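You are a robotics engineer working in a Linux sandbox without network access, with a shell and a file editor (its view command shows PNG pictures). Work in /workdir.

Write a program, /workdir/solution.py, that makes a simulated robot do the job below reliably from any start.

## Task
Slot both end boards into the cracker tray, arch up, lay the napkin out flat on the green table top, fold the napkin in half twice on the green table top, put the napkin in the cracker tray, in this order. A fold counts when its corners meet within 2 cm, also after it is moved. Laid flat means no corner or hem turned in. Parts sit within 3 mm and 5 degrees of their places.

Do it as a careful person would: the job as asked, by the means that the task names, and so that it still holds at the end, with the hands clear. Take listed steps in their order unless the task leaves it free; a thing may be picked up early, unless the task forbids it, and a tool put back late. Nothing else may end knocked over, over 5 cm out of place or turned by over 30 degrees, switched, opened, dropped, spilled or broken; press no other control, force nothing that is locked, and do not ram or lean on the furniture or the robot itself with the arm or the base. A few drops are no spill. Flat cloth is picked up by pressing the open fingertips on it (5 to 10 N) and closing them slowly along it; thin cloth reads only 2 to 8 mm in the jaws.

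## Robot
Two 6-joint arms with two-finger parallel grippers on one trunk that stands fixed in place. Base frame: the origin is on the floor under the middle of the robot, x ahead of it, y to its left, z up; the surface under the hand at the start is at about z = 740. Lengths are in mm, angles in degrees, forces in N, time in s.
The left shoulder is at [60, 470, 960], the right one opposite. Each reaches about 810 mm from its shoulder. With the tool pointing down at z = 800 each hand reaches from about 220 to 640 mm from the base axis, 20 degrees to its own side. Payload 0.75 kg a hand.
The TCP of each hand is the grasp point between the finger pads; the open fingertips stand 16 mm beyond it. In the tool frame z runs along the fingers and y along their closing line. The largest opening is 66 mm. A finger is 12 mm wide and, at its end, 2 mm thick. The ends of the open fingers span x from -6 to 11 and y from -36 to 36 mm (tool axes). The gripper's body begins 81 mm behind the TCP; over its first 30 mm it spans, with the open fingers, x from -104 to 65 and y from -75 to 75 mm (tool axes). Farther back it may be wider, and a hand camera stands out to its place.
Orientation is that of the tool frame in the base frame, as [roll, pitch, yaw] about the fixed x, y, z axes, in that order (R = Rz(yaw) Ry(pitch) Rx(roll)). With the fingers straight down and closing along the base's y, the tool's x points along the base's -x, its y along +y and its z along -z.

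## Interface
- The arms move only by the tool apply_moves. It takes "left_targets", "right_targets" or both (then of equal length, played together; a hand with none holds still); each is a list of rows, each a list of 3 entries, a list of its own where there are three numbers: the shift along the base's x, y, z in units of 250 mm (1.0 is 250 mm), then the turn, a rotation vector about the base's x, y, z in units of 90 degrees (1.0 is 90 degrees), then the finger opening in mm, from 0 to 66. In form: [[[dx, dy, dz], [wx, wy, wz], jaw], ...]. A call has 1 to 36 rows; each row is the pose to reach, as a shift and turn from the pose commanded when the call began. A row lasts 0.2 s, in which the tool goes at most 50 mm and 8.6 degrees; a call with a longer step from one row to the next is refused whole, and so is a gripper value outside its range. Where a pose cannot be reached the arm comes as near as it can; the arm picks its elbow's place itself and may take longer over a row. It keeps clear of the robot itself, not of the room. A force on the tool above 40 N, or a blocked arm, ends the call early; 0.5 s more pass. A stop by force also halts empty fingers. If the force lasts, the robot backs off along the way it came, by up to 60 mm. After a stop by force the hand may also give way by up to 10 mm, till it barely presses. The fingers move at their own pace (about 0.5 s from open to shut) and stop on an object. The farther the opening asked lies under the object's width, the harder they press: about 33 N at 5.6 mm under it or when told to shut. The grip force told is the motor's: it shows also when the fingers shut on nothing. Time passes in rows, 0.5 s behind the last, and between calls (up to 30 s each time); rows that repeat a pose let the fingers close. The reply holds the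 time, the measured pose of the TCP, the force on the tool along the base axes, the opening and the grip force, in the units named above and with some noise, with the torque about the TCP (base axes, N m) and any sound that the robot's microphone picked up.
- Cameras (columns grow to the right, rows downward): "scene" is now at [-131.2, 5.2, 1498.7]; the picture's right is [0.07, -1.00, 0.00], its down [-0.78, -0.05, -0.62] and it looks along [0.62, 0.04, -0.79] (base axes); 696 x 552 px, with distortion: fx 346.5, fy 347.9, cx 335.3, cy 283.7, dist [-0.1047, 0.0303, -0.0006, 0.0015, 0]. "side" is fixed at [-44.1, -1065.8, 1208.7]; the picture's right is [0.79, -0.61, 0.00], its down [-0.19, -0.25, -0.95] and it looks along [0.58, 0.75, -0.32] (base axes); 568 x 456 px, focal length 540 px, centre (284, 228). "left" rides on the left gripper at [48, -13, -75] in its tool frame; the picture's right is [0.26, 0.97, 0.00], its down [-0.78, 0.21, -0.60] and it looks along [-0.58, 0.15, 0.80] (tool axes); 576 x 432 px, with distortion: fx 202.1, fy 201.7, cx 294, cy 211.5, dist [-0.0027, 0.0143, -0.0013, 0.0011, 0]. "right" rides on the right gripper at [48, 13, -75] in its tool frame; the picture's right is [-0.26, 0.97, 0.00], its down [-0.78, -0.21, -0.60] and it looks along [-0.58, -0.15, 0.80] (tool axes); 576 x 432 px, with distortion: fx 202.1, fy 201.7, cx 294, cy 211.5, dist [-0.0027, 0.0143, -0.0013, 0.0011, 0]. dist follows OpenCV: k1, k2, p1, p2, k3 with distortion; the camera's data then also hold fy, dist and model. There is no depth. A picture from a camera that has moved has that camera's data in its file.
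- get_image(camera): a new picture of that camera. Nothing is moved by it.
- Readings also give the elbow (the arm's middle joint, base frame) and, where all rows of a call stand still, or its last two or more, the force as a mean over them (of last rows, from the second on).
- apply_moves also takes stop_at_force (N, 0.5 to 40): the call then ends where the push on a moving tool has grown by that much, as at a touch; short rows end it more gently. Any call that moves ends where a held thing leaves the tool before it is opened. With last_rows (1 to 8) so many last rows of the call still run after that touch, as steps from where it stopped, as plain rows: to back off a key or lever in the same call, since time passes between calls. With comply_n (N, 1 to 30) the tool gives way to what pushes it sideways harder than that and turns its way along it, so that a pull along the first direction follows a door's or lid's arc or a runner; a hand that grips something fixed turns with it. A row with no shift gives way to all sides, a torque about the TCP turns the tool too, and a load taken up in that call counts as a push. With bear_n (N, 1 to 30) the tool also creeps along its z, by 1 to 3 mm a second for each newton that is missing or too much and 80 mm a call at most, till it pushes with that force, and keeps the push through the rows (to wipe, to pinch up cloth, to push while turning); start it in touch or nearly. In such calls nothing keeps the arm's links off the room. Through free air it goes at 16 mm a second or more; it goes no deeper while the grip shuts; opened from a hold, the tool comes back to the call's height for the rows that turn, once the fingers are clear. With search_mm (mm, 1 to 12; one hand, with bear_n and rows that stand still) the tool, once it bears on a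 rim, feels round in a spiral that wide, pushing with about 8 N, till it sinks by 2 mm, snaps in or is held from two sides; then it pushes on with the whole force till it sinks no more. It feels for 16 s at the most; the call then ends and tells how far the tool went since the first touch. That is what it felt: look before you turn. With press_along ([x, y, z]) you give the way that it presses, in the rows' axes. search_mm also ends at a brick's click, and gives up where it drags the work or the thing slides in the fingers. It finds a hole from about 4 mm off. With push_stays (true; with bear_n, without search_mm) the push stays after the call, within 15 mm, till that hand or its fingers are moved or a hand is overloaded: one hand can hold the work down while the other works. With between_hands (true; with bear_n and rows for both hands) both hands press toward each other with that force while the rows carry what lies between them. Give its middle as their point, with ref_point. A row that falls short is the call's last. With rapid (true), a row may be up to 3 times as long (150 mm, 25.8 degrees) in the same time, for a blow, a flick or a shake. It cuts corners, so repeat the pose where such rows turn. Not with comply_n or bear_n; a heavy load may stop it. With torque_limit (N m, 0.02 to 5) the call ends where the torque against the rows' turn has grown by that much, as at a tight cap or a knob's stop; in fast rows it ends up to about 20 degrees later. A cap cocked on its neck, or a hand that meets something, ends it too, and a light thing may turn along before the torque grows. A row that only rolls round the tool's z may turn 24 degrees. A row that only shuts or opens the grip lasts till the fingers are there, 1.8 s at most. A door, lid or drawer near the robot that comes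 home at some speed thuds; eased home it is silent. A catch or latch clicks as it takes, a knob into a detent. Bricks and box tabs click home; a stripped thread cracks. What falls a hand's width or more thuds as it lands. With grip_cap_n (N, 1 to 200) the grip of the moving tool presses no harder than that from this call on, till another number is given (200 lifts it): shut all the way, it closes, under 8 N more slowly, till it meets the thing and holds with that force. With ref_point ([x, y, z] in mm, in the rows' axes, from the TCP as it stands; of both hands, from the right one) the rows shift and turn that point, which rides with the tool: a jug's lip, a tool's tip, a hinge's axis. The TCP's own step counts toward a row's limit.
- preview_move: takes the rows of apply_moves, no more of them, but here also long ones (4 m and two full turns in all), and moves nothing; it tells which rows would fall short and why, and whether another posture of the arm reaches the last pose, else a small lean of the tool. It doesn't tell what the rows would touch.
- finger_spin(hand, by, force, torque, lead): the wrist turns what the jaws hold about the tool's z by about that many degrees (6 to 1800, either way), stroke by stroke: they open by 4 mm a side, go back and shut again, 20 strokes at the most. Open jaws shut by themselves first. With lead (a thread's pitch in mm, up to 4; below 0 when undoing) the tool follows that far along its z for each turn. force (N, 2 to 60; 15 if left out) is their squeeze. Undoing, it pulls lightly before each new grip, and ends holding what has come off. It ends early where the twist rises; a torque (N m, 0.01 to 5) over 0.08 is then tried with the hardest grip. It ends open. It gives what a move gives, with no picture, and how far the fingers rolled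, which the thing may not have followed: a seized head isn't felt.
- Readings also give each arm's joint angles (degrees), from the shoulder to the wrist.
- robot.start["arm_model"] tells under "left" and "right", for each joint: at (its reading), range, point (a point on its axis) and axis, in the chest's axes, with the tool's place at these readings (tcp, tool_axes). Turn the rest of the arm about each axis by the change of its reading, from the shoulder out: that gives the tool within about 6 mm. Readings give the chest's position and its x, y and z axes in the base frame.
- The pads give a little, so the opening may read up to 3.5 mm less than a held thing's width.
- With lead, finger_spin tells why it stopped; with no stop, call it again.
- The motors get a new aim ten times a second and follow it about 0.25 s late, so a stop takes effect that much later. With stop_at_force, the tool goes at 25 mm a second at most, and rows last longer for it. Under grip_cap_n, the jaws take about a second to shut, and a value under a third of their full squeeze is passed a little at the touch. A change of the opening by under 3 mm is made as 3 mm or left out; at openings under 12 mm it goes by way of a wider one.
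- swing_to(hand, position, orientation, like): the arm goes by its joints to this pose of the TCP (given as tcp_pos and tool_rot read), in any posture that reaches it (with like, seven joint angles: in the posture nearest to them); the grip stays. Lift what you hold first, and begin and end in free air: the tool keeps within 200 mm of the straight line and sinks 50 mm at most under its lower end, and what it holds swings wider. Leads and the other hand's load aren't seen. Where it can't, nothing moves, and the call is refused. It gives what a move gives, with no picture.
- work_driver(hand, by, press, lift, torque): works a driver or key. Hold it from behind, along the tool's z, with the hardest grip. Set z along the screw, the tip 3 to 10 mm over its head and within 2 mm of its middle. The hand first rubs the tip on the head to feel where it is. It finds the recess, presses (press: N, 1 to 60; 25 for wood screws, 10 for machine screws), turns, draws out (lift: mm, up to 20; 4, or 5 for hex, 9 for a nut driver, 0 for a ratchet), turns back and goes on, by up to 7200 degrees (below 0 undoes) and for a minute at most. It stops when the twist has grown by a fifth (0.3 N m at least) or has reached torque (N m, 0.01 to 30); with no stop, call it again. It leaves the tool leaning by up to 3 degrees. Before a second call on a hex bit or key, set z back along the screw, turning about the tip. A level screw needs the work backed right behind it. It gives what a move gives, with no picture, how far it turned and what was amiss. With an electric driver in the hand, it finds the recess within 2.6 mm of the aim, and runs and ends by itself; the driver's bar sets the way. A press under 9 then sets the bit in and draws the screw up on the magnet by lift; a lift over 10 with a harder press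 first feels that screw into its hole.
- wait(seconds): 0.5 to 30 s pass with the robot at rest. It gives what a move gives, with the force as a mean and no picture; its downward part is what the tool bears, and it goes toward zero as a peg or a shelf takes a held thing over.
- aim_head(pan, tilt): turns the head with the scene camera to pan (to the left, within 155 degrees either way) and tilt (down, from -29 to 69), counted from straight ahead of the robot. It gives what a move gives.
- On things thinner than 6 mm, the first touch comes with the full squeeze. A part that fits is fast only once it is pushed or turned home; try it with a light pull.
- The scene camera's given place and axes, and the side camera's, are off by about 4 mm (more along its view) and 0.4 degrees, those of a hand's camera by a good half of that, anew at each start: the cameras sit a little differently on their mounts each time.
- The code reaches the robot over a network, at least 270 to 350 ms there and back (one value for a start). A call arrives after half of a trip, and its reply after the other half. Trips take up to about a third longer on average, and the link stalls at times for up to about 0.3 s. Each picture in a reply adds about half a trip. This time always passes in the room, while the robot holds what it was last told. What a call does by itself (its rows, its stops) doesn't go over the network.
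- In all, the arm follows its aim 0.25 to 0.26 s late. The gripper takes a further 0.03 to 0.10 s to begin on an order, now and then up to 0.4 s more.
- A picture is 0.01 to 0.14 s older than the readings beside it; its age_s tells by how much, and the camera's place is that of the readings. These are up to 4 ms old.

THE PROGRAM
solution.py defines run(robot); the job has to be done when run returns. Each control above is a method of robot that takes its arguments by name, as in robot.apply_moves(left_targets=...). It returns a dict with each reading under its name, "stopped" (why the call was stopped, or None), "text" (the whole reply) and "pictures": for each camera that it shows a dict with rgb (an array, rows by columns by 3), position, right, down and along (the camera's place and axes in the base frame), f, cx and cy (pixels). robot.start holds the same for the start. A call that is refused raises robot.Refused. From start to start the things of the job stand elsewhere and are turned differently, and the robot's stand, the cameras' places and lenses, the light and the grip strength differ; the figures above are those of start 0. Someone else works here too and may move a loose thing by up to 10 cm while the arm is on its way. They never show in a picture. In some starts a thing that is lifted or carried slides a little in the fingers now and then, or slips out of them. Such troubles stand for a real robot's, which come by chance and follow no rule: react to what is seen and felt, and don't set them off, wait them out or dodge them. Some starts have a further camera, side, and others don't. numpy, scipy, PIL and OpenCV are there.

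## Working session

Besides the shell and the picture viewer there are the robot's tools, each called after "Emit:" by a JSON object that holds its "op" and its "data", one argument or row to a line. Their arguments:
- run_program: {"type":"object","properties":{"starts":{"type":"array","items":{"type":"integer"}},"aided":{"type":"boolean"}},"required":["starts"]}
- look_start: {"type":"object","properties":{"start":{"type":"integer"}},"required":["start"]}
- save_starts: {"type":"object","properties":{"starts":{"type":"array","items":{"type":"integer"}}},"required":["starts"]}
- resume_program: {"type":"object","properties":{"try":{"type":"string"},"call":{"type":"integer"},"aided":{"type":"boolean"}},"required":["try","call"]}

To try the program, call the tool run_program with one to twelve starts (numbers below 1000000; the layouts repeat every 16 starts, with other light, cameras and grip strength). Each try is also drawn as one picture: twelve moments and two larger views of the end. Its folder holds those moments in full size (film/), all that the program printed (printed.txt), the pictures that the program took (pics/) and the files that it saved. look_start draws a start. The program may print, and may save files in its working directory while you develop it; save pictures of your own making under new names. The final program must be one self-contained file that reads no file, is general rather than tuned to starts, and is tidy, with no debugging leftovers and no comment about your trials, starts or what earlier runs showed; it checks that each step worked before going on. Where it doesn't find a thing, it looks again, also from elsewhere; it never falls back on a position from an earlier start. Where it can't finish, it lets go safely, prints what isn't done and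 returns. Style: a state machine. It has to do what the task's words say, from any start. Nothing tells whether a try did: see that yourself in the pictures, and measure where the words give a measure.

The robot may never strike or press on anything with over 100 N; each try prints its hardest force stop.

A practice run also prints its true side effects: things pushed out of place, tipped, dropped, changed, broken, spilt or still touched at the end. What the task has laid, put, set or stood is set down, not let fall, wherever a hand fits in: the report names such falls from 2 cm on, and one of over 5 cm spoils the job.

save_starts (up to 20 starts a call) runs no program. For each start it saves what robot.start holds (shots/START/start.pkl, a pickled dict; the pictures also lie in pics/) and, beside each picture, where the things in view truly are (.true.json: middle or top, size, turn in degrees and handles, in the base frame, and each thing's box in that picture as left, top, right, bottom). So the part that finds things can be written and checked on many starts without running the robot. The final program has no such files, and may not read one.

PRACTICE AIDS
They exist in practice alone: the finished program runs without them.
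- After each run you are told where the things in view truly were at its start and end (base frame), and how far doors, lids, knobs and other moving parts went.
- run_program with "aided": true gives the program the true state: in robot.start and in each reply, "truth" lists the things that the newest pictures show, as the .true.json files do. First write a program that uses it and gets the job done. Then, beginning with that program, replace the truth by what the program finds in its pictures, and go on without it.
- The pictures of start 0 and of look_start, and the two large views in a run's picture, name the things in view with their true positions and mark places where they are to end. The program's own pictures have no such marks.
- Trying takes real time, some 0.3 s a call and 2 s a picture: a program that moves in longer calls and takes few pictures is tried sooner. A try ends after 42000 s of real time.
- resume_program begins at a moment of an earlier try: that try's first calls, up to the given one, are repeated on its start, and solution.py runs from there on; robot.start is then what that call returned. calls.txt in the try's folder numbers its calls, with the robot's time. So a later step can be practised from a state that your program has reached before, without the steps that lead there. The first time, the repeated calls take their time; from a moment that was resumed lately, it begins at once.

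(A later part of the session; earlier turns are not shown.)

```bash
cd /workdir; cat src/g_cloth.py src/i_hands.py
```

```text
# ---------------------------------------------------------------- the napkin as the scene camera shows it

SIDE, CHECK_PERIOD = 340.0, 29.8
RIGHT_HEM, FAR_HEM, LEFT_HEM, NEAR_HEM = range(4)
FLAT_BLUNTNESS = (9.0, 7.0, 7.0, 9.0)


class Cloth:
    """The napkin's outline on the table, the four straight sides that fit it best, and the run of its checks."""

    def __init__(self, table):
        self.chart = table.chart
        self.outline = self.find_outline(table)
        mask = np.zeros(table.cloth.shape, np.uint8)
        mask = cv2.fillPoly(mask, [np.round(self.chart.cells(self.outline)[:, ::-1] * 16).astype(np.int32)], 1, shift=4) > 0
        self.points = self.chart.place(np.argwhere(mask))
        self.share = cv2.contourArea(self.outline[:, :2].astype(np.float32)) / SIDE ** 2
        self.middle = self.points.mean(axis=0)
        self.depth = self.chart.cell * (depth_in(mask) - np.where(mask, 1, 0))
        self.hull = np.sort(spatial.ConvexHull(self.outline[:, :2]).vertices)
        self.grain = self.find_grain(table.yellow, mask)
        self.corners, self.ragged = self.fit_sides()
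        sides = np.roll(self.corners, -1, axis=0) - self.corners
        self.lengths = np.linalg.norm(sides, axis=1)
        self.normals = np.array([unit(sides[k - 1] - sides[k - 3]) for k in range(4)])
        self.blunt = spatial.distance.cdist(self.corners, self.outline).min(axis=1)
        self.peaks = self.outline[(self.outline @ (self.corners - np.roll(self.corners, 2, axis=0)).T).argmax(axis=0)]
        self.skew = np.linalg.norm(self.corners[0] - self.corners[2]) - np.linalg.norm(self.corners[1] - self.corners[3])

    def find_outline(self, table):
        """Points round the cloth, counter-clockwise, where the picture's red falls off most steeply."""
        contour = max(cv2.findContours(table.cloth.astype(np.uint8), cv2.RETR_LIST, cv2.CHAIN_APPROX_NONE)[0], key=len)
        contour = contour[:, 0, ::-1].copy()
        rough = self.chart.place(contour if cv2.contourArea(contour, oriented=True) > 0 else contour[::-1])
        rough = ndimage.gaussian_filter1d(rough, 1.0, axis=0, mode="wrap")
        outward = np.cross(ndimage.gaussian_filter1d(rough, 2.0, axis=0, order=1, mode="wrap"), UP)
        outward /= np.linalg.norm(outward, axis=1, keepdims=True) + 1e-9
        steps = np.arange(-8.0, 4.1)
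        red = self.chart.value(table.red, (rough[:, None] + steps[:, None] * outward[:, None]).reshape(-1, 3))
        fall = np.maximum(-np.diff(red.reshape(len(rough), -1), axis=1), 0) ** 2 + 1e-5
        fall = ndimage.gaussian_filter1d(fall, 1.0, axis=0, mode="wrap")
        return rough + outward * (fall @ (steps[1:] - 0.5) / fall.sum(axis=1))[:, None]

    def find_grain(self, yellow, mask):
        """Per cell a complex number: its angle is four times the checks' bearing, its size (to 1) how plain they are."""
        window = ndimage.find_objects(mask.astype(np.uint8))[0]
        inside, x, y = grown(mask, -1)[window], self.chart.x[window], self.chart.y[window]

        def mean(image):
            return cv2.GaussianBlur((image * inside).astype(np.float32), (0, 0), 17 / self.chart.cell)

        weight = mean(1.0) + 1e-3
        signal, grain = yellow[window] - mean(yellow[window]) / weight, np.zeros(mask.shape, complex)
        for angle in range(0, 180, 10):
            phase = 2 * math.pi / CHECK_PERIOD * (x * heading(angle)[0] + y * heading(angle)[1])
            power = mean(signal * np.cos(phase)) ** 2 + mean(signal * np.sin(phase)) ** 2
            grain[window] += power * np.exp(4j * math.radians(angle))
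        grain[window] /= weight * mean(signal ** 2) + 1e-6
        return grain

    def fit_sides(self):
        """Corners (counter-clockwise from near right), and how far the outline strays from the side after each."""
        yaw = wrap(cv2.minAreaRect(self.outline[self.hull, :2].astype(np.float32))[2], 90)
        normals = np.array([heading(yaw - 90 + 90 * k) for k in range(4)])
        behind = (self.outline @ normals.T).max(axis=0) - self.outline @ normals.T
        lines, ragged = [], []
        for k, normal in enumerate(normals):
            along = np.cross(UP, normal)
            points = self.outline[behind.argmin(axis=1) == k]
            if len(points) < 8:
                points = self.outline[np.argsort(behind[:, k])[:8]]
            u, v = points @ along, points @ normal
            slope, level = 0.0, np.percentile(v, 70)
            for scale in (12, 6, 3, 2):
                slope, level = np.polyfit(u, v, 1, w=1 / (1 + ((v - slope * u - level) / scale) ** 2))
            slope = np.clip(slope, -0.6, 0.6)
            lines.append(np.r_[(normal - slope * along)[:2], level])
            ragged.append(np.percentile(np.abs(v - slope * u - level), 97))
        lines = np.array(lines)
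        corners = [np.linalg.solve(lines[[k - 1, k], :2], lines[[k - 1, k], 2]) for k in range(4)]
        return np.c_[corners, np.full(4, TABLE_Z)], np.array(ragged)

    @property
    def nearly_open(self):
        return self.share > 0.8 and self.lengths.min() > 260 and self.blunt.max() < 45

    @property
    def tuck(self):
        """How much of the napkin's length is missing at the near hem, on the worse side."""
        return max(SIDE + 6 - self.lengths[0] + self.blunt[0], SIDE + 6 - self.lengths[2] + self.blunt[3])

    def worst_hem(self, suspect):
        """The hem that seems most turned in. Missing length is put down to the hem on the suspect side, or else the near one."""
        bent, short = np.maximum(self.blunt - 4, 0), np.maximum(SIDE + 3 - self.lengths, 0)
        need = bent + np.roll(bent, -1) + np.maximum(self.ragged - 5, 0) + 0.5 * np.maximum(np.roll(short, 1), np.roll(short, -1))
        return np.argmax((need + 0.5) * np.where(self.normals @ suspect > 0.7, 1.6, 1) * [0.8, 0.7, 0.8, 1])

    @property
    def ears(self):
        """The corners of which just the tip is missing from the outline, as when a crease holds it upright."""
        return [k for k in range(4) if 1 <= self.blunt[k] / FLAT_BLUNTNESS[k] < 2]

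    def flaws(self, excused=()):
        """How far the napkin is from lying flat and square, leaving some corners aside; under 1 it does."""
        return max((SIDE + 6 - self.lengths.min()) / 10, max(np.delete(self.blunt / FLAT_BLUNTNESS, list(excused)), default=0),
                   self.ragged.max() / (12 + 2 * len(excused)), abs(self.skew) / 16, (1.03 - self.share) / 0.04)

    @property
    def folded(self):
        """Whether the outline is that of the napkin folded twice, with no layer standing far out."""
        return (np.abs(self.lengths - SIDE / 2 - 6).max() < 26 and self.ragged.max() < 23 and self.blunt.max() < 34
                and abs(self.skew) < 28)

    def corner_toward(self, direction):
        """The corner that points this way most nearly, and the direction in which it does."""
        k = np.argmax(self.corners @ direction)
        return self.corners[k], unit(self.corners[k] - self.corners[k - 2])

    def tips(self):
        """Indices of the outline's points at which its convex hull turns."""
        kept = self.hull
        while len(kept) > 3:
            before, here, after = (self.outline[np.roll(kept, step)] for step in (1, 0, -1))
            areas = np.cross(here - before, after - here)[:, 2]
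            if np.min(areas / np.linalg.norm(after - before, axis=1)) > 6:
                break
            kept = np.delete(kept, np.argmin(areas / np.linalg.norm(after - before, axis=1)))
        return kept

    def edges(self, leading):
        """(cost, start, end) of stretches of the outline, counter-clockwise; the more like a whole hem, the cheaper."""
        found = []
        for i, j in itertools.permutations(self.tips(), 2):
            a, b = self.outline[i], self.outline[j]
            length, along = np.linalg.norm(b - a), unit(b - a)
            outward = np.cross(along, UP)
            off = (np.roll(self.outline, -i, axis=0)[:(j - i) % len(self.outline) + 1] - a) @ outward
            if not 140 < length < 420 or off.max() > 50:
                continue
            strip = a + np.linspace(0.1, 0.9, 12)[:, None] * (b - a) - 16 * outward
            turned = (self.grain * np.exp(-4j * math.radians(bearing(along)))).real
            beyond = np.mean(np.abs((self.points[::7] - (a + b) / 2) @ along) > length / 2 + 10)
            found.append((abs(length - SIDE) / (20 if self.nearly_open else 45) + np.mean(np.maximum(off, -0.6 * off)) / 5 + 6 * beyond
                          + 2.5 * (1 - min(self.chart.value(turned, strip).mean(), 1)) + 2 * max(outward @ leading, 0), a, b))
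        return sorted(found, key=lambda edge: edge[0])

    def spot(self, target, along, gap, margin):
        """The point nearest the target at which both open fingertips stand this far inside the outline."""
        steps = np.arange(-90, 91, 2.0)
        points = (target + np.stack(np.meshgrid(steps, steps, [0.0]), axis=-1)).reshape(-1, 3)
        depth = [self.chart.value(self.depth, points + part * gap / 2 * heading(along)) for part in (-1, 0, 1)]
        points = points[np.min(depth, axis=0) >= margin]
        return points[np.linalg.norm(points - target, axis=1).argmin()] if len(points) else None


def find_hem(shot, point, outward):
    """(normal, distance from the origin) of the cloth's outermost edge near a point on its level; or None."""
    u, v = np.meshgrid(np.arange(-26, 27, 2.0), np.arange(-24, 24.1, 0.5), indexing="ij")
    along = np.cross(UP, outward)
    pixels = shot.pixels((point + u[..., None] * along + v[..., None] * outward).reshape(-1, 3)).reshape(*u.shape, 2)
    cloth = np.clip((shot.sample(shot.red, pixels) - 0.04) / 0.09, 0, 1)
    seen = shot.clear(pixels) & (shot.sample(shot.light, pixels) > 0.2)
    step = ndimage.correlate1d(cloth, np.array([1, 1, 1, 0, -1, -1, -1]) / 3, axis=1)
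    step = np.where(ndimage.minimum_filter1d(seen, 7, axis=1), step, 0)
    rows = np.flatnonzero(step.max(axis=1) > 0.45)
    if len(rows) < 8:
        return None
    u, v = u[rows, 0], v[0, step[rows].argmax(axis=1)]
    slope, level = 0.0, np.median(v)
    for scale in (4.0, 2.0, 1.5):
        slope, level = np.polyfit(u, v, 1, w=1 / (1 + ((v - slope * u - level) / scale) ** 2))
    normal = outward - np.clip(slope, -0.2, 0.2) * along
    return normal, normal @ point + level


def find_corner(shot, corner, outward):
    """Where the two hems meet in a close view of a corner that is expected here and points this way; or None."""
    normals = [rot_z(side) @ outward for side in (45, -45)]
    for _ in range(2):
        hems = [find_hem(shot, corner - 34 * other, normal) for normal, other in (normals, normals[::-1])]
        if None in hems:
            return None
        corner = np.r_[np.linalg.solve([normal[:2] for normal, _ in hems], [level for _, level in hems]), corner[2]]
    return corner


def find_tips(shot, corner, outward):
    """The two outermost tips of the layers at a corner that is expected here and points this way; or None."""
    ahead, aside = np.meshgrid(np.arange(-60, 40, 0.5), np.arange(-55, 55.1, 0.5), indexing="ij")
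    points = corner + ahead[..., None] * outward + aside[..., None] * np.cross(UP, outward)
    pixels = shot.pixels(points.reshape(-1, 3)).reshape(*ahead.shape, 2)
    red, yellow, light = (shot.sample(image, pixels) for image in (shot.red, shot.yellow, shot.light))
    wood = cv2.GaussianBlur((red - np.interp(yellow, *GINGHAM_COLOURS)).astype(np.float32), (0, 0), 1.5) > 0.055
    parts = patches(grown(grown((red > 0.085) & ~wood & (light > 0.2) & shot.clear(pixels), -3), 3))
    cloth = max(parts, key=lambda part: np.sum(part & (yellow > 0.3)), default=None)
    if cloth is None or np.sum(cloth & (yellow > 0.3)) < 400:
        return None
    return np.array([points[cloth][np.argmax((ahead + slant * aside)[cloth])] for slant in (-0.65, 0.65)])


# ---------------------------------------------------------------- handling cloth

PINCH_FORCE, THINNEST_CLOTH, THICKEST_CLOTH, HEM_DIP = 12.0, 1.0, 16.0, 5.0

# Spreads of a corner's tips that are left alone, as the hand camera reads them, and the openings that narrow wider ones.
NEAT_SPREAD, GATHER_GAPS = 17.0, (14.0, 10.0, 8.0, 6.0)
TIDY_SPREAD, TIDY_GAPS = 18.5, (14.0, 12.0, 10.0, 6.0, 6.0)


def holds_cloth(arm):
    return arm.jaw == 0 and THINNEST_CLOTH < arm.gap <= THICKEST_CLOTH


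class Hands:
    """What the fingers do with cloth."""

    def __init__(self, rig):
        self.rig = rig

    def approach(self, poses, jaw):
        self.hover(poses, jaw)
        self.lower(poses)

    def hover(self, poses, jaw):
        """Takes the hands over these poses: together, or one by one where they get in each other's way."""
        goals = {arm: shifted(T, UP * 45) for arm, T in poses.items()}
        try:
            self.rig.travel(goals, jaw=jaw, height=860)
        except Setback:
            self.rig.park(*goals)
            for arm, T in goals.items():
                self.rig.travel({arm: T}, jaw=jaw, height=860)

    def lower(self, poses):
        self.rig.move({arm: shifted(T, UP * (arm.floor + 12)) for arm, T in poses.items()}, speed=120)
        self.rig.move({arm: shifted(T, UP * (arm.floor + 3)) for arm, T in poses.items()}, speed=50)

    def feel_floor(self, arms):
        """Notes the height at which the fingertips read when they bear on the table."""
        for arm in arms:
            edge = apply(arm.pose, box([-1.0, 9.4], [0.0], [TIP]))[:, 2].min() - TABLE_Z - 0.5
            arm.floor = float(np.clip(edge, -7.0, arm.floor + 4.0))

    def bear(self, rows, force, **options):
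        """Bears on the table through rows of (pose, opening) for each arm."""
        return self.rig.play({arm: [(arm.joints(T), jaw) for T, jaw in steps] for arm, steps in rows.items()},
                             bear_n=force, press_along=DOWN, **options)

    @staticmethod
    def righted(arm, angle):
        """The arm's pose, tipped by as much of this angle as a row and the arm's reach allow."""
        poses = (tipped(arm.pose, part * np.clip(angle, -7, 7)) for part in (1.0, 0.7, 0.4))
        return next((T for T in poses if arm.slack(T) > 0), arm.pose)

    def pinch(self, arms, gap, force, creep=(0.0, 0.0, 0.0)):
        """Bears on the cloth with both open fingertips alike and shuts them; returns the arms that hold nothing."""
        self.bear({arm: [(arm.pose, gap)] * 3 for arm in arms}, force)
        level = {arm: self.righted(arm, -1.3 * tilt_of(arm.pose)) for arm in arms}
        self.bear({arm: [(T, gap)] * 3 + [(shifted(T, creep), 0.0)] for arm, T in level.items()}, force)
        if any(arm.gap > THICKEST_CLOTH for arm in arms):
            self.bear({arm: [(arm.pose, 0.0)] for arm in arms}, force)
        self.feel_floor(arms)
        return [arm for arm in arms if not holds_cloth(arm)]

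    def take(self, poses):
        """Pinches the cloth with these poses and lifts it a little; a hand that misses tries once more."""
        self.approach(poses, PINCH_GAP)
        empty = self.pinch(poses, PINCH_GAP, PINCH_FORCE)
        if empty:
            self.bear({arm: [(arm.pose, PINCH_GAP + 8)] for arm in empty}, 6)
            empty = self.pinch(empty, PINCH_GAP + 8, PINCH_FORCE + 4)
        if empty:
            self.unpinch(poses)
            raise Setback("the fingers did not get hold of the napkin")
        self.follow({arm: [shifted(arm.pose, UP * 18)] for arm in poses}, speed=80)

    def sight(self, arm, corner, outward, find):
        """What find makes of a corner of the folded napkin in a picture of the hand above it."""
        found = find(self.rig.look(arm), corner + UP * (arm.floor + 2), outward)
        if found is None:
            raise Setback("the napkin's corner is not where it was")
        return found

    def tips(self, arm, corner, outward):
        """The middle between the tips of a corner's layers, on the level of the point given, and how far they lie apart."""
        tips = self.sight(arm, corner, outward, find_tips)
        return np.r_[tips.mean(axis=0)[:2], corner[2]], np.linalg.norm(tips[0] - tips[1])

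    def pin(self, arm, T):
        """Holds the napkin down until this hand is moved again; fingers that close on a corner would squeeze it out."""
        self.lower({arm: T})
        self.bear({arm: [(arm.pose, STROKE_GAP)] * 3}, 6, push_stays=True)

    def straddle(self, arm, T, goal, outward, gap=WIDE_GAP):
        """Sets the open fingertips down on either side of a corner, with their middle on this point."""
        aim = goal
        for attempt in range(4):
            if attempt:
                self.rig.move({arm: shifted(arm.pose, UP * 16)}, speed=50)
            T = shifted(T, (aim - tip_of(T)) * [1, 1, 0])
            self.lower({arm: T})
            self.rig.settle({arm: shifted(T, UP * (arm.floor + 3))}, 2.0, 1)
            self.bear({arm: [(arm.pose, gap)] * 3}, 6)
            miss = (arm.tip - goal) * [1, 1, 0]
            if abs(np.cross(miss, outward)[2]) < 5 and abs(miss @ outward) < 3.5:
                break
            aim = aim - 0.6 * miss

    def nudge(self, arm, T, goal, outward, wide, narrow):
        """Closes the fingers part way about the tips of a corner's layers, which slides them together."""
        self.straddle(arm, T, goal, outward, wide)
        level = self.righted(arm, -1.3 * tilt_of(arm.pose))
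        self.bear({arm: [(level, wide)] * 2 + [(level, jaw) for jaw in np.linspace(wide, narrow, 6)[1:]]}, 6)
        self.bear({arm: [(arm.pose, narrow), (arm.pose, narrow + 14)]}, 4)
        self.rig.move({arm: shifted(arm.pose, UP * 16)}, speed=50)

    def gather(self, poses, pinning, arm, corner, outward):
        """Nudges the tips of a corner's layers together, if they lie apart; returns whether they then meet."""
        self.hover(poses, {pinning: STROKE_GAP, arm: WIDE_GAP})
        corner, spread = self.tips(arm, corner, outward)
        for gap in GATHER_GAPS:
            if spread < NEAT_SPREAD:
                break
            if not pinning.pressing:
                self.pin(pinning, poses[pinning])
            self.nudge(arm, poses[arm], corner - outward * GATHER_DEPTH, outward, WIDE_GAP, gap)
            self.rig.move({arm: shifted(poses[arm], UP * 45)}, jaw=WIDE_GAP, hold=2)
            corner, spread = self.tips(arm, corner, outward)
        self.rise([pinning] if pinning.pressing else [])
        return spread < NEAT_SPREAD + 5

    def tidy(self, arm, T, wide, outward, narrow):
        """Reaches into the tray and nudges the tips of a corner's layers together there."""
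        over = shifted(T, UP * (BOARD_HEIGHT + 8))
        self.rig.travel({arm: over}, jaw=wide, height=820)
        self.nudge(arm, T, tip_of(T), outward, wide, narrow)
        self.rig.move({arm: over}, speed=110)

    def bite(self, poses, pinning, arm, corner, outward):
        """Shuts the fingers on all layers of a corner, from the bare table on either side, and lifts it a little."""
        self.hover(poses, {pinning: STROKE_GAP, arm: WIDE_GAP})
        self.pin(pinning, poses[pinning])
        self.straddle(arm, poses[arm], self.sight(arm, corner, outward, find_corner) - outward * BITE_DEPTH, outward)
        if self.pinch([arm], WIDE_GAP, PINCH_FORCE, -5 * outward):
            raise Setback("the fingers did not get hold of the napkin's corner")
        self.rise([pinning])
        self.rig.park(pinning)
        self.follow({arm: [shifted(arm.pose, UP * 22)]}, speed=80)

    def twist(self, arm, first, last):
        """Turns the cloth on the table under both open fingertips."""
        self.approach({arm: first}, WIDE_GAP)
        self.bear({arm: [(arm.pose, WIDE_GAP)] * 3}, 4)
        self.bear({arm: [(self.righted(arm, -1.3 * tilt_of(arm.pose)), WIDE_GAP)] * 2}, 4)
        self.rig.move({arm: shifted(last, UP * (arm.pose[2, 3] - first[2, 3]))}, speed=80, hold=1, bear_n=4, press_along=DOWN)
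        self.rise([arm])

    def smooth(self, arm, first, last):
        """Skims the cloth from the first pose to the last, and presses on it there."""
        self.approach({arm: first}, STROKE_GAP)
        self.rig.move({arm: shifted(last, UP * (arm.floor + 4))}, speed=40, hold=1)
        self.bear({arm: [(arm.pose, STROKE_GAP)] * 8}, PINCH_FORCE)
        self.rise([arm])

    def follow(self, paths, first=0, last=None, **options):
        """Moves along a stretch of planned paths with the cloth in the fingers."""
        reply = self.rig.move({arm: path[first:last] for arm, path in paths.items()}, **options)
        if not all(map(holds_cloth, paths)):
            raise Setback("the napkin slipped from the fingers")
        if reply["stopped"] or any(apart(arm.pose, path[first:last][-1])[0] > 40 for arm, path in paths.items()):
            raise Setback("the hands fell short with the napkin")

    def lay_fold(self, paths):
        """Lifts cloth by its fold line, lets it come to rest and lays it down."""
        self.follow(paths, 0, -4, speed=130, hold=3)
        self.follow(paths, -4, None, speed=110)

    def lay_out(self, paths, lay):
        """Lays down cloth that hangs from near its leading end, and draws that straight with the leading fingertips."""
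        self.follow(paths, 0, -6, speed=130, hold=3)
        self.follow(paths, -6, -3, speed=110)
        self.follow(paths, -3, None if lay.over_edge else -1, speed=60)
        if lay.over_edge:
            self.release(paths, gap=PINCH_GAP)
            return
        self.bear({arm: [(arm.pose, 0.0)] * 2 for arm in paths}, 4)
        rows = {}
        for arm, (*_, down, end) in paths.items():
            first = self.righted(arm, -HEM_DIP * np.sign(down[:3, 1] @ lay.travel) - tilt_of(arm.pose))
            end = shifted(end, UP * (tip_of(first) - tip_of(end))[2])
            last = next((T for T in [tipped(end, tilt_of(first) - tilt_of(end))] if arm.slack(T) > 0), end)
            rows[arm] = [(first, 0.0)] + [(blend(first, last, part), DRAW_GAP) for part in (0, 0.25, 0.5, 0.75, 1, 1)]
        self.bear(rows, 4)
        self.rise(paths)

    def stretch(self, moving, holding):
        """Draws one hand away from the other until the cloth between them is taut."""
        pair = Pair({arm: arm.pose for arm in (moving, holding)})
        outward = pair.outward(moving)
        if pair.span < WHOLE_SPAN - 20:
            self.rig.move({moving: [moving.nearest(shifted(moving.pose, outward * step)) for step in (-8, 3)]}, speed=50, hold=1)
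            taut = moving.nearest(shifted(moving.pose, outward * (WHOLE_SPAN - pair.span)))
            if moving.slack(taut) > 0:
                self.rig.move({moving: taut}, speed=25, stop_at_force=5)
        if not (holds_cloth(moving) and holds_cloth(holding)):
            raise Setback("the napkin slipped from the fingers")

    def rise(self, arms, sweep=(0.0, 0.0, 0.0)):
        if arms:
            self.rig.move({arm: [arm.nearest(shifted(arm.pose, sweep + UP * height)) for height in (6, 70)] for arm in arms},
                          speed=110)

    def release(self, arms, sweep=(0.0, 0.0, 0.0), gap=16.0):
        """Opens the fingers and draws them off the cloth."""
        if arms:
            self.rig.grip(arms, gap)
        self.rise(arms, sweep)

    def unpinch(self, arms):
        """Opens the fingers on the table, so that they smooth out what they had drawn up, and lifts them."""
        self.bear({arm: [(arm.pose, 0.0)] * 2 + [(arm.pose, PINCH_GAP)] for arm in arms}, 5)
        self.rise(arms)

    def draw(self, strokes):
        """Sets the fingertips on the cloth and slides it over the table along these paths."""
        self.approach({arm: path[0] for arm, path in strokes.items()}, STROKE_GAP)
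        self.bear({arm: [(arm.pose, STROKE_GAP)] * 2 for arm in strokes}, 4)
        self.rig.move({arm: [shifted(T, (arm.pose - path[0])[:3, 3]) for T in path[1:]] for arm, path in strokes.items()},
                      speed=100, hold=1, bear_n=4, press_along=DOWN)
        self.rise(strokes)
```

```bash
cd /workdir; cat src/h_plans.py
```

```text
# ---------------------------------------------------------------- plans for the napkin

CORNER_INSET, HEM_INSET, CREASE_AHEAD, BITE_DEPTH, PIN_INSET = 15.0, 13.0, 15.0, 23.0, 32.0
WHOLE_HANG, HALF_HANG, WHOLE_SPAN = 290.0, 155.0, 298.0
DRAW_GAP, HEM_DRAW, HEM_LEAD, OVERHANG = 36.0, 40.0, 35.0, 68.0
HALF_DIAGONAL, GATHER_DEPTH = SIDE / 4 * math.sqrt(2), 7.0

# The second fold: degrees that the swung half has yet to go, and degrees by which its held part is raised about its diagonal.
SWING = ((90, 160), (90, 135), (90, 110), (85, 90), (70, 80), (55, 70), (40, 60), (28, 48), (18, 42), (8, 40), (6, 26),
         (4, 16), (3, 10))


class Lay:
    """A way to lay down cloth that hangs from the hands: they come down while they draw it along the table."""

    def __init__(self, end, line, way, run, over_edge=False):
        self.end, self.line, self.way, self.run = np.array([end[0], end[1], TABLE_Z]), line, way, run
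        self.over_edge = over_edge
        self.across, self.travel = heading(line), heading(line + 90 * way)

    def rectangle(self, width, length):
        """Points round the patch of table that reaches back from the hands' last place."""
        u, v = np.meshgrid(np.linspace(-length, 0, 13), np.linspace(-width / 2, width / 2, 13))
        rim = (np.abs(v) == width / 2) | (u == 0) | (u == -length)
        return self.end + u[rim, None] * self.travel + v[rim, None] * self.across

    def descent(self, length, low):
        """Marks (way still to go, height) for the point between the hands, from hanging free to this low one."""
        first, second = np.array([[self.run, length + 12], [self.run - 45, length - 18]])
        return [first, second, (second + low) / 2, low]

    def fold_course(self):
        return self.places(self.descent(HALF_HANG, (max(self.run - 1.3 * HALF_HANG - 30, 12), 15)) + [(0, 6)])

    def hem_course(self):
        """For cloth held near its leading end: the hands set it down short of its place and then draw it on."""
        short = HEM_LEAD + HEM_DRAW
        last = [(short - 20, 16), (HEM_LEAD, 12)] if self.over_edge else [(short, 3), (HEM_LEAD, 3)]
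        return self.places(self.descent(WHOLE_HANG, (short - 4, 20)) + last)

    def places(self, marks):
        return [self.end - back * self.travel + UP * height for back, height in marks]


class Pair:
    """Two hands that hold cloth between them, and how each is turned to the line from right to left."""

    def __init__(self, poses, ease=2.0):
        self.poses, self.ease = poses, ease
        left, right = (tip_of(T) for _, T in sorted(poses.items(), key=lambda item: item[0].name))
        self.middle, self.line, self.span = (left + right) / 2, bearing(left - right), np.linalg.norm((left - right)[:2])

    def station(self, middle, line=None):
        swing = 0.0 if line is None else wrap(line - self.line)
        half = heading(self.line + swing) * (self.span - self.ease) / 2
        return {arm: (middle + (half if arm.name == "left" else -half) + UP * arm.floor, tool_yaw(T) + swing)
                for arm, T in self.poses.items()}

    def outward(self, arm):
        return heading(self.line) * (1 if arm.name == "left" else -1)


def strain(lay, span, height, lead=0.0):
    """A cost that grows as the hands get toward the end of their reach in a lay."""
    cost = 0.0
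    for middle, easy in ((lay.end - lead * lay.travel, 640), (lay.end - lay.run * lay.travel, 770 - 0.15 * height)):
        for name, sign in (("left", 0.5), ("right", -0.5)):
            cost += (max(math.dist((middle + sign * span * lay.across)[:2], SHOULDER[name][:2]) - easy, 0) / 35) ** 2
    return cost


def lays(table, width, length, lines, ways, runs, overhang):
    """(cost, lay) of the lays that leave cloth of this size on the free table; overhang is the mm that cost 1."""
    ends = np.stack(np.meshgrid(np.arange(230, 700, 10.0), np.arange(-130, 300, 12.0), [0.0]), axis=-1).reshape(-1, 1, 3)
    front = max(table.near, NEAREST_TOUCH - 12)
    for line, way in itertools.product(lines, ways):
        shape = Lay((0, 0), line, way, 0)
        near, over = table.crowding(ends + shape.rectangle(width, length), 12, front + 8)
        costs = near / 6 + over / overhang + table.crowding(ends + shape.rectangle(width, 1), 0, front + 20)[1]
        swept = [table.crowding(ends + shape.rectangle(width, run), 4, PLATFORM_X + 22) for run in runs]
        swept = np.array([(near + over) / 10 + (max(runs) - run) / 35 for (near, over), run in zip(swept, runs)])
        costs = costs + swept.min(axis=0)
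        for k in np.flatnonzero(costs < costs.min() + 6):
            yield costs[k], Lay(ends[k, 0], line, way, runs[swept[:, k].argmin()])


def lay_paths(table, pair, lay, course, lift=True, twist=0.0):
    """Paths that take held cloth to the start of a lay's course and along it, or None."""
    top = np.array([pair.middle[0], pair.middle[1], course[0][2]])
    stations = [pair.station(pair.middle + UP * 30), pair.station(top)] if lift else []
    stations.append(pair.station((top + course[0]) / 2 + UP * 15, pair.line + wrap(lay.line - pair.line) / 2))
    return table.carry(pair.poses, stations + [pair.station(place, lay.line) for place in course], twist)


def best_lay(ranked, paths_of):
    """The best (lay, paths) of the first few (cost, lay) that are unlike each other, or None."""
    plans, tried = [], []
    for cost, lay in sorted(ranked, key=lambda item: item[0]):
        if len(tried) >= 30 or plans and (len(tried) >= 8 or min(plan[0] for plan in plans) < cost + 0.6):
            break
        if any(np.linalg.norm(lay.end - other.end) + 100 * np.linalg.norm(lay.travel - other.travel)
               + 0.7 * abs(lay.run - other.run) * lay.over_edge < 22 for other in tried):
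            continue
        tried.append(lay)
        paths = paths_of(lay)
        if paths:
            plans.append((cost + 0.7 * sum(askew(path[-1]) for path in paths.values()), lay, paths))
    return min(plans, key=lambda plan: plan[0])[1:] if plans else None


def free_middle(table):
    """The middle of the place where the napkin has most room to lie open within both arms' reach."""
    def cost(item):
        return item[0] + (np.linalg.norm(item[1].end - [400 + SIDE / 2, 50, TABLE_Z]) / 50) ** 2

    lay = min(lays(table, SIDE + 20, SIDE, [90], [-1], [SIDE], 6), key=cost)[1]
    return lay.end - SIDE / 2 * lay.travel


def openings(table, home, way, span):
    """(cost, lay) of the lays that spread the whole napkin, toward the robot (way 1) or away from it.

    Where there is room in front of the table, its leading hem may also be left hanging over the edge.
    """
    found = [(cost + (np.linalg.norm(lay.end - SIDE / 2 * lay.travel - home) / 45) ** 2 + ((lay.line - 90) / 25) ** 2, lay)
             for cost, lay in lays(table, SIDE + 10, SIDE, (70, 80, 90, 100, 110), [way], (360, 385, 410), 8)]
    if way > 0 and table.edge - OVERHANG > NEAREST_TOUCH - 10:
        found += [(3.5 + max(WHOLE_SPAN - span, 0) / 40 + abs(aside) / 12 + (385 - run) / 35,
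                   Lay((table.edge - OVERHANG, home[1] + aside), 90, way, run, True)) for aside in (0, -24) for run in (385, 350)]
    return [(cost + strain(lay, span, WHOLE_HANG, HEM_LEAD), lay) for cost, lay in found]


def hem_first(table, paths, travel):
    """The paths of a hem course with the fingers pointing ahead while they come down, so that the hem lands ahead."""
    def pointing(arm, T):
        ahead = math.degrees(math.asin(T[:3, 2] @ travel))
        turned = (about_tips(T, np.cross(travel, UP) * max(lean - ahead, 0)) for lean in (26, 18, 10))
        return next((P for P in turned if arm.slack(P) > 3 and table.admits(P, 2)), T)

    return {arm: path[:-3] + [pointing(arm, T) for T in path[-3:-1]] + path[-2:] for arm, path in paths.items()}


def plan_opening(table, pair, home, way):
    """(lay, paths) that lay hanging cloth out open, in this way if it can be."""
    for way in (way, -way):
        plan = best_lay(openings(table, home, way, pair.span),
                        lambda lay: lay_paths(table, pair, lay, lay.hem_course(), lift=False, twist=36))
        if plan:
            return plan[0], hem_first(table, plan[1], plan[0].travel)
    raise Setback("there is no room to lay the napkin out")


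def plan_lift(table, pair, home):
    """Paths that lift held cloth off the table, with the hands side by side over its free middle; or None."""
    top = np.array([min(home[0], 420), min(home[1], 90), TABLE_Z + SIDE + 30])
    swing = wrap(90 - pair.line)
    return table.carry(pair.poses, [pair.station(pair.middle + UP * 30)] + [
        pair.station(pair.middle + (top - pair.middle) * [part ** 2, part ** 2, part], pair.line + swing * part ** 2)
        for part in (0.45, 0.75, 1.0)])


def plan_setting_down(table, holding, home):
    """Paths that lift held cloth clear of the tray and trail it down onto the table's free middle."""
    middle = np.mean([arm.tip for arm in holding], axis=0)
    top = np.array([middle[0], middle[1], max(middle[2], TABLE_Z + 300)])
    ways = [np.array([1.0, 0, 0]), np.array([0, -1.0, 0])][::1 if middle[1] > home[1] - 160 else -1]
    for way, reach in itertools.product(ways, (1.0, 0.5, 0.0)):
        places = [home + way * ahead * reach + UP * height for ahead, height in ((90, top[2] - TABLE_Z), (-10, 150), (-110, 10))]
        paths = table.carry({arm: arm.pose for arm in holding}, [
            {arm: (arm.tip + place - middle, tool_yaw(arm.pose)) for arm in holding} for place in [top] + places])
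        if paths:
            return paths
    return {arm: arm.nearest(shifted(arm.pose, UP * (TABLE_Z + LOW_THINGS + 10 - middle[2]))) for arm in holding}


def edge_grasps(table, cloth, arms, a, b, margin):
    """(cost, poses) to pinch the cloth at both ends of a stretch of its outline, for either order of the hands."""
    ends, found = [], []
    for tip, along in ((a, unit(b - a)), (b, unit(a - b))):
        spots = [(cloth.spot(tip, bearing(along) + 90 + skew, PINCH_GAP, margin), skew) for skew in (0, -15, 15, -30, 30, -50, 50)]
        ends.append((tip, along, [(spot, skew) for spot, skew in spots if spot is not None]))
    for order in (ends, ends[::-1]):
        if order[0][1][1] < 0.3:
            found.append(best_together({arm: [
                (0.5 * cost + (abs(skew) / 25) ** 1.5 + max(np.linalg.norm(spot - tip) - 44, 0) / 10, T) for spot, skew in spots
                for cost, T in table.stances(arm, spot, bearing(along) + 90 + skew)]
                for arm, (tip, along, spots) in zip(arms, order)}, PINCH_GAP))
    return [grasp for grasp in found if grasp and Pair(grasp[1]).span > 110]


def plan_hang(table, edges, cloth, arms, home, margin):
    """(cost, poses, way to lay) for the best of these edges to lift the napkin by; or None."""
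    lay_cost = {way: min(cost for cost, _ in openings(table, home, way, WHOLE_SPAN)) for way in (1, -1)}
    plans = []
    for cost, a, b in edges[:8]:
        if plans and cost > min(plan[0] for plan in plans) - 0.3:
            break
        for effort, poses in edge_grasps(table, cloth, arms, a, b, margin):
            pair = Pair(poses)
            way = 1 if np.cross(b - a, UP) @ heading(pair.line + 90) > 0 else -1
            if plan_lift(table, pair, home):
                plans.append((cost + 0.4 * effort + 0.15 * (lay_cost[way] - min(lay_cost.values())) + 0.7 * (way < 0), poses, way))
    return min(plans, key=lambda plan: plan[0], default=None)


def plan_peel(table, cloth, arm, side):
    """(pose, path) to pinch the napkin's tip on this side and carry it over the rest, to the table's free left part; or None."""
    tip, end = cloth.outline[np.argmax(cloth.outline @ side)], np.array([table.near + 110, 380, TABLE_Z + 10])
    spots = [(along, cloth.spot(tip, along, PINCH_GAP, 13)) for along in range(0, 180, 30)]
    grasps = [(cost + np.linalg.norm(spot - tip) / 10, T) for along, spot in spots if spot is not None
              for cost, T in table.stances(arm, spot, along)]
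    for _, T in sorted(grasps, key=lambda grasp: grasp[0])[:6]:
        path = table.carry({arm: T}, [{arm: (tip_of(T) + part * (end - tip_of(T)) + UP * height, tool_yaw(T))}
                                      for part, height in ((0.03, 30), (0.25, 200), (0.55, 230), (0.8, 90), (1, 0))])
        if path:
            return {arm: T}, path
    return None


def plan_drag(table, cloth, arms, goal):
    """{arm: path} for a stroke that slides the napkin toward a goal by its foremost part; or None."""
    shift, options = goal - cloth.middle, []
    inner = cloth.points[table.chart.value(cloth.depth, cloth.points) > 16]
    for arm, ahead in itertools.product(arms, (200, 50, 0) if len(inner) else ()):
        start = inner[np.linalg.norm(inner - cloth.middle - ahead * unit(shift), axis=1).argmin()]
        for part in (1.0, 0.8, 0.6):
            found = table.strokes(arm, np.linspace(start, start + part * shift, 3))
            options += [(cost + 10 * (1 - part) + (200 - ahead) / 150, {arm: path}) for cost, path in found]
            if found:
                break
    return min(options, key=lambda option: option[0])[1] if options else None


def resting_place(table, arms, home):
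    """The corners of the best place for the open napkin: on the free table as far as that has room, and handy for folding."""
    places = []
    for dx, dy, yaw in itertools.product(range(-24, 41, 4), range(-48, 49, 12), (0, -3, 3, -6, 6)):
        corners = home + [dx, dy, 0] + (SIDE / 2 + 3) * np.array([[-1, -1, 0], [1, -1, 0], [1, 1, 0], [-1, 1, 0]]) @ rot_z(yaw).T
        near, over = table.crowding(np.linspace(corners, np.roll(corners, -1, axis=0), 40).reshape(-1, 3), 14, table.near + 26)
        reach = max(math.dist(corners[:2, :2].mean(axis=0), SHOULDER["right"][:2]) - 560, 0)
        places.append((near / 3 + 3 * max(near - 12, 0) + (over / 9) ** 2 + reach / 15 + (dx / 40) ** 2 + (dy / 50) ** 2 + abs(yaw) / 5, corners))
    places = [(cost, fold_grasp(table, arms, (corners[[0, 2]] + corners[[1, 3]]) / 2 + [8, 0, 0]), corners)
              for cost, corners in sorted(places, key=lambda place: place[0])[:20]]
    return min(places, key=lambda place: place[0] + (0.3 * place[1][0] if place[1] else 10))[2]


def pair_strokes(table, arms, courses, spin=0.0):
    """Paths for the left and the right fingertips through a series of pairs of points; or None."""
    choice = best_together({arm: table.strokes(arm, courses[:, k], spin) for k, arm in enumerate(arms)}, STROKE_GAP)
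    return choice and choice[1]


def plan_turn(table, cloth, arms, end, spin):
    """Strokes that turn the napkin counter-clockwise by this angle while its middle goes to this place; or None."""
    start = cloth.middle

    def courses(points, bulge):
        return np.array([start + part * (end - start) + np.multiply(bulge, math.sin(math.pi * part))
                         + (points - start) @ rot_z(part * spin).T for part in np.linspace(0, 1, 7)])

    options = []
    for bulge in itertools.product(range(-100, 21, 20), range(-20, 101, 20), [0]):
        near, over = table.crowding(courses(cloth.outline[::4], bulge)[1:-1].reshape(-1, 3), 10, table.near)
        options.append((near + (over / 45) ** 2 + np.linalg.norm(bulge) / 50, bulge))
    for line, (cost, bulge), part in itertools.product((90, 72, 55), sorted(options)[:6], (0.8, 0.68, 0.56, 0.44)):
        across = heading(line - spin / 2)
        extent = np.percentile((cloth.points - start) @ across, [100, 0])
        grips = [cloth.spot(start + part * reach * across, 0, 0, 16) for reach in extent]
        strokes = cost < 22 and all(grip is not None for grip in grips) and pair_strokes(table, arms, courses(grips, bulge), spin)
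        if strokes:
            return strokes
    return None


def plan_swivel(table, cloth, arms, home, a, b):
    """Strokes that bring this edge of the napkin to where both hands can take it, toward the robot if that is the nearer way."""
    facing = bearing(np.cross(b - a, UP))
    spin = -facing if abs(facing) < 55 else wrap(180 - facing)
    for part in (0.8, 0.55):
        x, y, _ = min(home + (np.array([a, b]) - cloth.middle) @ rot_z(part * spin).T - SHOULDER["right"], key=lambda end: end[1])
        beyond = x - math.sqrt(max(565 ** 2 - max(y - 120, 0) ** 2, 400 ** 2))
        strokes = plan_turn(table, cloth, arms, home - [np.clip(beyond, 0, 110), 0, 0], part * spin)
        if strokes:
            return strokes
    return None


def plan_shove(table, cloth, arms, rest):
    """Strokes that stretch the napkin sideways and push it toward the robot until its near part hangs over the edge; or None."""
    far = table.edge + SIDE - np.clip(2 * cloth.tuck + 30, 80, 110)
    sides = np.array([unit(cloth.corners[3] - cloth.corners[2]), unit(cloth.corners[0] - cloth.corners[1])])
    for back, inset in itertools.product((0, 25, 50), (42, 60)):
        x = max(NEAREST_TOUCH + 4, table.edge + 22, table.near + 8) + back
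        starts = cloth.corners[[2, 1]] + (far - x) * sides + np.outer([inset, -inset], cloth.normals[RIGHT_HEM])
        ends = [[x, rest[:, 1].mean() + side * (SIDE / 2 + 5 - inset), TABLE_Z] for side in (1, -1)]
        strokes = pair_strokes(table, arms, np.linspace(starts, ends, 3))
        if strokes:
            return strokes
    return None


def plan_draw_back(table, cloth, arms, rest):
    """Strokes that draw the napkin to its resting place, as near its far corners as the hands reach; or None."""
    options = {arm: [] for arm in arms}
    for (arm, k, side), back, inward in itertools.product(zip(arms, (2, 1), (1, -1)), range(0, 201, 40), (0, 50, 100)):
        start = cloth.spot(cloth.peaks[k] - [back, side * inward, 0], 0, 0, 16)
        if start is not None and len(options[arm]) < 40:
            course = np.linspace(start, start + rest[k] - cloth.corners[k] + [0, 2 * side, 0], 3)
            options[arm] += [(cost + (back + inward) / 20, path) for cost, path in table.strokes(arm, course)]
    choice = best_together(options, STROKE_GAP)
    return choice and choice[1]


def plan_smoothing(table, arms, corner, outward):
    """(arm, first pose, last pose) for fingertips that pass from inside the napkin to the tip of this corner; or None."""
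    options = [(cost, arm, *path) for arm in arms for cost, path in table.strokes(arm, corner - np.outer([44, 11], outward))]
    return min(options, key=lambda option: option[0])[1:] if options else None


def fold_grasp(table, arms, ends):
    """The best (cost, poses) to pinch a line across the napkin near both ends, with wrist roll to spare in the left hand."""
    left_end, right_end = sorted(ends, key=lambda end: -end[1])
    inward, options = unit(right_end - left_end), {}
    for arm, end, sign in zip(arms, (left_end, right_end), (1, -1)):
        options[arm] = [(cost + (skew / 15) ** 2, T) for skew in (0, -12, 12, -24, 24, -36, 36) for cost, T in table.stances(
            arm, end + sign * inward * (HEM_INSET + PINCH_GAP / 2 * math.sin(math.radians(abs(skew)))), bearing(inward) + 90 + skew)
            if sign < 0 or T[:3, 0] @ inward > 0]
    return best_together(options, PINCH_GAP)


def swing_path(table, arm, T, other_end, travel):
    """The path, or None, on which a hand swings its end of a crease round by way of the hems onto the other end.

    The half that goes along turns over on its diagonal. It is kept up toward the end, or it would drag the lying half.
    """
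    centre = np.r_[((tip_of(T) + other_end) / 2 + CREASE_AHEAD * travel)[:2], TABLE_Z]
    home = (other_end - centre) * [1, 1, 0]
    sweep = wrap(bearing(home) - bearing(tip_of(T) - centre))
    lever = unit(travel + unit((other_end - tip_of(T)) * [1, 1, 0]))
    stations = []
    for to_go, raised in SWING:
        part, (cosine, sine, _) = 1 - to_go / 180, heading(raised)
        spoke = home * (1 - 0.02 * min(1, 4 * math.sin(math.pi * part))) + (home @ lever) * (lever * (cosine - 1) + UP * sine)
        turned = 180 * np.sign(sweep) * part + wrap(bearing(spoke) - bearing(home))
        stations.append({arm: (centre + rot_z(sweep * (part - 1)) @ spoke + UP * arm.floor, tool_yaw(T) + turned)})
    return table.carry({arm: T}, stations)


def tray_distance(tray, points):
    """How far points lie from the tray's outline."""
    return np.linalg.norm(np.maximum(np.abs(apply(inverse(tray), points)[..., :2]) - [125, 128], 0), axis=-1)


def plan_fold(table, arms, corners, tray):
    """(grasp poses, lay, paths) that halve the napkin with the hems far, where the left hand can halve it again."""
    left, right = arms
    middles = (corners + np.roll(corners, -1, axis=0)) / 2

    def handiness(lay):
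        near_end = lay.end - lay.across * pair.span / 2
        centre = lay.end - lay.across * SIDE / 4 - lay.travel * (SIDE / 4 - CREASE_AHEAD)
        corner = np.array([max(centre[0], table.near + HALF_DIAGONAL + 10), centre[1] - HALF_DIAGONAL, TABLE_Z])
        gap = tray_distance(tray, corner) - 55
        return (max(gap / 70, -gap / 12) ** 2 + ((corner[0] - centre[0]) / 30) ** 2 + ((lay.line - 90) / 15) ** 2
                + (max(math.dist(near_end[:2], SHOULDER["left"][:2]) - 570, 0) / 14) ** 2
                + (max(math.dist(corner[:2], SHOULDER["right"][:2]) - 560, 0) / 40) ** 2
                + (wrap(lay.line - pair.line) / 50) ** 2 + strain(lay, pair.span, HALF_HANG))

    def paths_of(lay):
        paths = lay_paths(table, pair, lay, lay.fold_course())
        return paths and swing_path(table, left, paths[left][-1], tip_of(paths[right][-1]), lay.travel) and paths

    grasps = filter(None, (fold_grasp(table, arms, middles[[k, k + 2]]) for k in (0, 1)))
    for _, poses in sorted(grasps, key=lambda grasp: grasp[0] + abs(wrap(Pair(grasp[1]).line - 90)) / 20):
        pair = Pair(poses, ease=0.0)
        plan = best_lay([(cost + handiness(lay), lay) for cost, lay in lays(
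            table, pair.span + 30, HALF_HANG + 8, (80, 90, 100), [1], (200, 225), 1)], paths_of)
        if plan:
            return (poses, *plan)
    return None


class Haul:
    """The way of the folded napkin, drawn by one corner, over the tray's left side and along a diagonal of its floor."""

    def __init__(self, tray, centre):
        self.frame = pose(tray[:3, 3], rot_z(wrap(yaw_of(tray), 90) - 90))
        over_board = abs(self.frame[:3, 0] @ tray[:3, 1]) > 0.7
        self.rim = TRAY_FLOOR + BOARD_HEIGHT if over_board else WALL_TOP
        self.side = 1 if apply(inverse(self.frame), centre)[1] < 15 else -1
        self.direction = unit((self.place(-125, -52, 0) - centre) * [1, 1, 0])
        self.end = self.place(81, 79, TRAY_FLOOR)

    def place(self, inward, aside, height):
        return apply(self.frame, [inward, self.side * aside, height])

    @property
    def tail(self):
        """Where the opposite corner comes to lie, and the way it points."""
        corner = self.place(-72, -62, TRAY_FLOOR)
        return corner, unit(corner - self.end)

    def path(self, arm, T):
        """Poses from this one on, or None. The hand stays above the rim until little of the napkin is left outside."""
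        marks = [(-125, -52, self.rim + 42, 0, 0), (-60, -52, self.rim + 58, 8, 0), (0, -28, self.rim / 3 + 92, 30, 0),
                 (48, 28, 76, 44, 4), (76, 66, 42, 47, 8), (81, 79, TRAY_FLOOR + 4, 45, 10)]
        ahead, about = yaw_of(self.frame), 180 * (T[:3, 0] @ self.direction < 0)
        poses = [tip_pose(self.place(inward, aside, height + arm.floor), ahead + about + self.side * yaw, lean, ahead + self.side * yaw)
                 for inward, aside, height, yaw, lean in marks]
        poses = [arm.nearest(P) for P in [shifted(blend(T, poses[0], 0.5), UP * 10)] + poses]
        return poses if min(map(arm.slack, poses)) > 0 and arm.follows([T] + poses) else None


def plan_tidy(table, arm, corner, outward, spread):
    """(pose, opening) for fingertips on the tray's floor about the tips of the napkin's corner, clear of the rim; or None."""
    found, wanted = [], min(spread + 36, WIDE_GAP)
    for less, back, turn in itertools.product((0, 8, 16), (0, 6, 12, 20), (0, -15, 15, -30, 30)):
        if found and min(option[0] for option in found) < less / 6 + back / 4 + abs(turn) / 15:
            continue
        stances = table.stances(arm, corner - outward * (GATHER_DEPTH + back), bearing(outward) + 90 + turn, wanted - less, TRAY_FLOOR)
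        found += [(less / 6 + back / 4 + abs(turn) / 15 + cost / 4 + (T[:3, 0] @ outward < 0), T, wanted - less) for cost, T in stances]
    return min(found, key=lambda option: option[0])[1:] if found else None


def plan_twist(table, arms, cloth, outward, tray):
    """(arm, first pose, last pose) for open fingertips that turn this corner of the folded napkin toward the tray; or None."""
    centre, places, found = cloth.corners.mean(axis=0), [], []
    for shift in itertools.product(range(-30, 31, 6), range(-30, 31, 6), [0]):
        direction = Haul(tray, centre + shift).direction
        corners = centre + shift + HALF_DIAGONAL * np.array([heading(bearing(direction) + 90 * k) for k in range(4)])
        gap = tray_distance(tray, corners[0]) - 50
        places.append((np.dot(table.crowding(corners, 8, table.near + 6), [0.2, 0.2]) + max(gap / 90, -gap / 8) ** 2
                       + (np.linalg.norm(shift) / 28) ** 2, np.array(shift), wrap(bearing(direction) - bearing(outward))))
    _, shift, angle = min(places, key=lambda place: place[0])
    for arm, yaw, lean in itertools.product(arms, range(0, 360, 15), (0, 10, 20)):
        first, last = (touch_pose(centre + part * shift, yaw + part * angle, lean, None, WIDE_GAP) for part in (0, 1))
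        slack = min(table.bears(arm, blend(first, last, part), WIDE_GAP) for part in (0, 0.5, 1))
        if slack > 0 and abs(arm.joints(first)[5] - arm.joints(last)[5]) < abs(angle) + 30:
            found.append((effort(arm, first, slack) + effort(arm, last, slack) + lean / 10, arm, first, last))
    return min(found, key=lambda option: option[0])[1:] if found else None


def plan_straddle(table, pinning, arm, corner, outward, suits=lambda T: True):
    """Poses for an arm's open fingertips on either side of the napkin's corner and the other's on the opposite one; or None."""
    stances = table.stances(arm, corner - outward * BITE_DEPTH, bearing(outward) + 90, WIDE_GAP)
    pins = table.strokes(pinning, [corner - outward * (2 * HALF_DIAGONAL - PIN_INSET)])
    choice = best_together({pinning: [(cost, T) for cost, (T,) in pins],
                            arm: [(cost + 4 * (T[:3, 0] @ outward < 0), T) for cost, T in stances if suits(T)]}, WIDE_GAP)
    return choice and choice[1]
```

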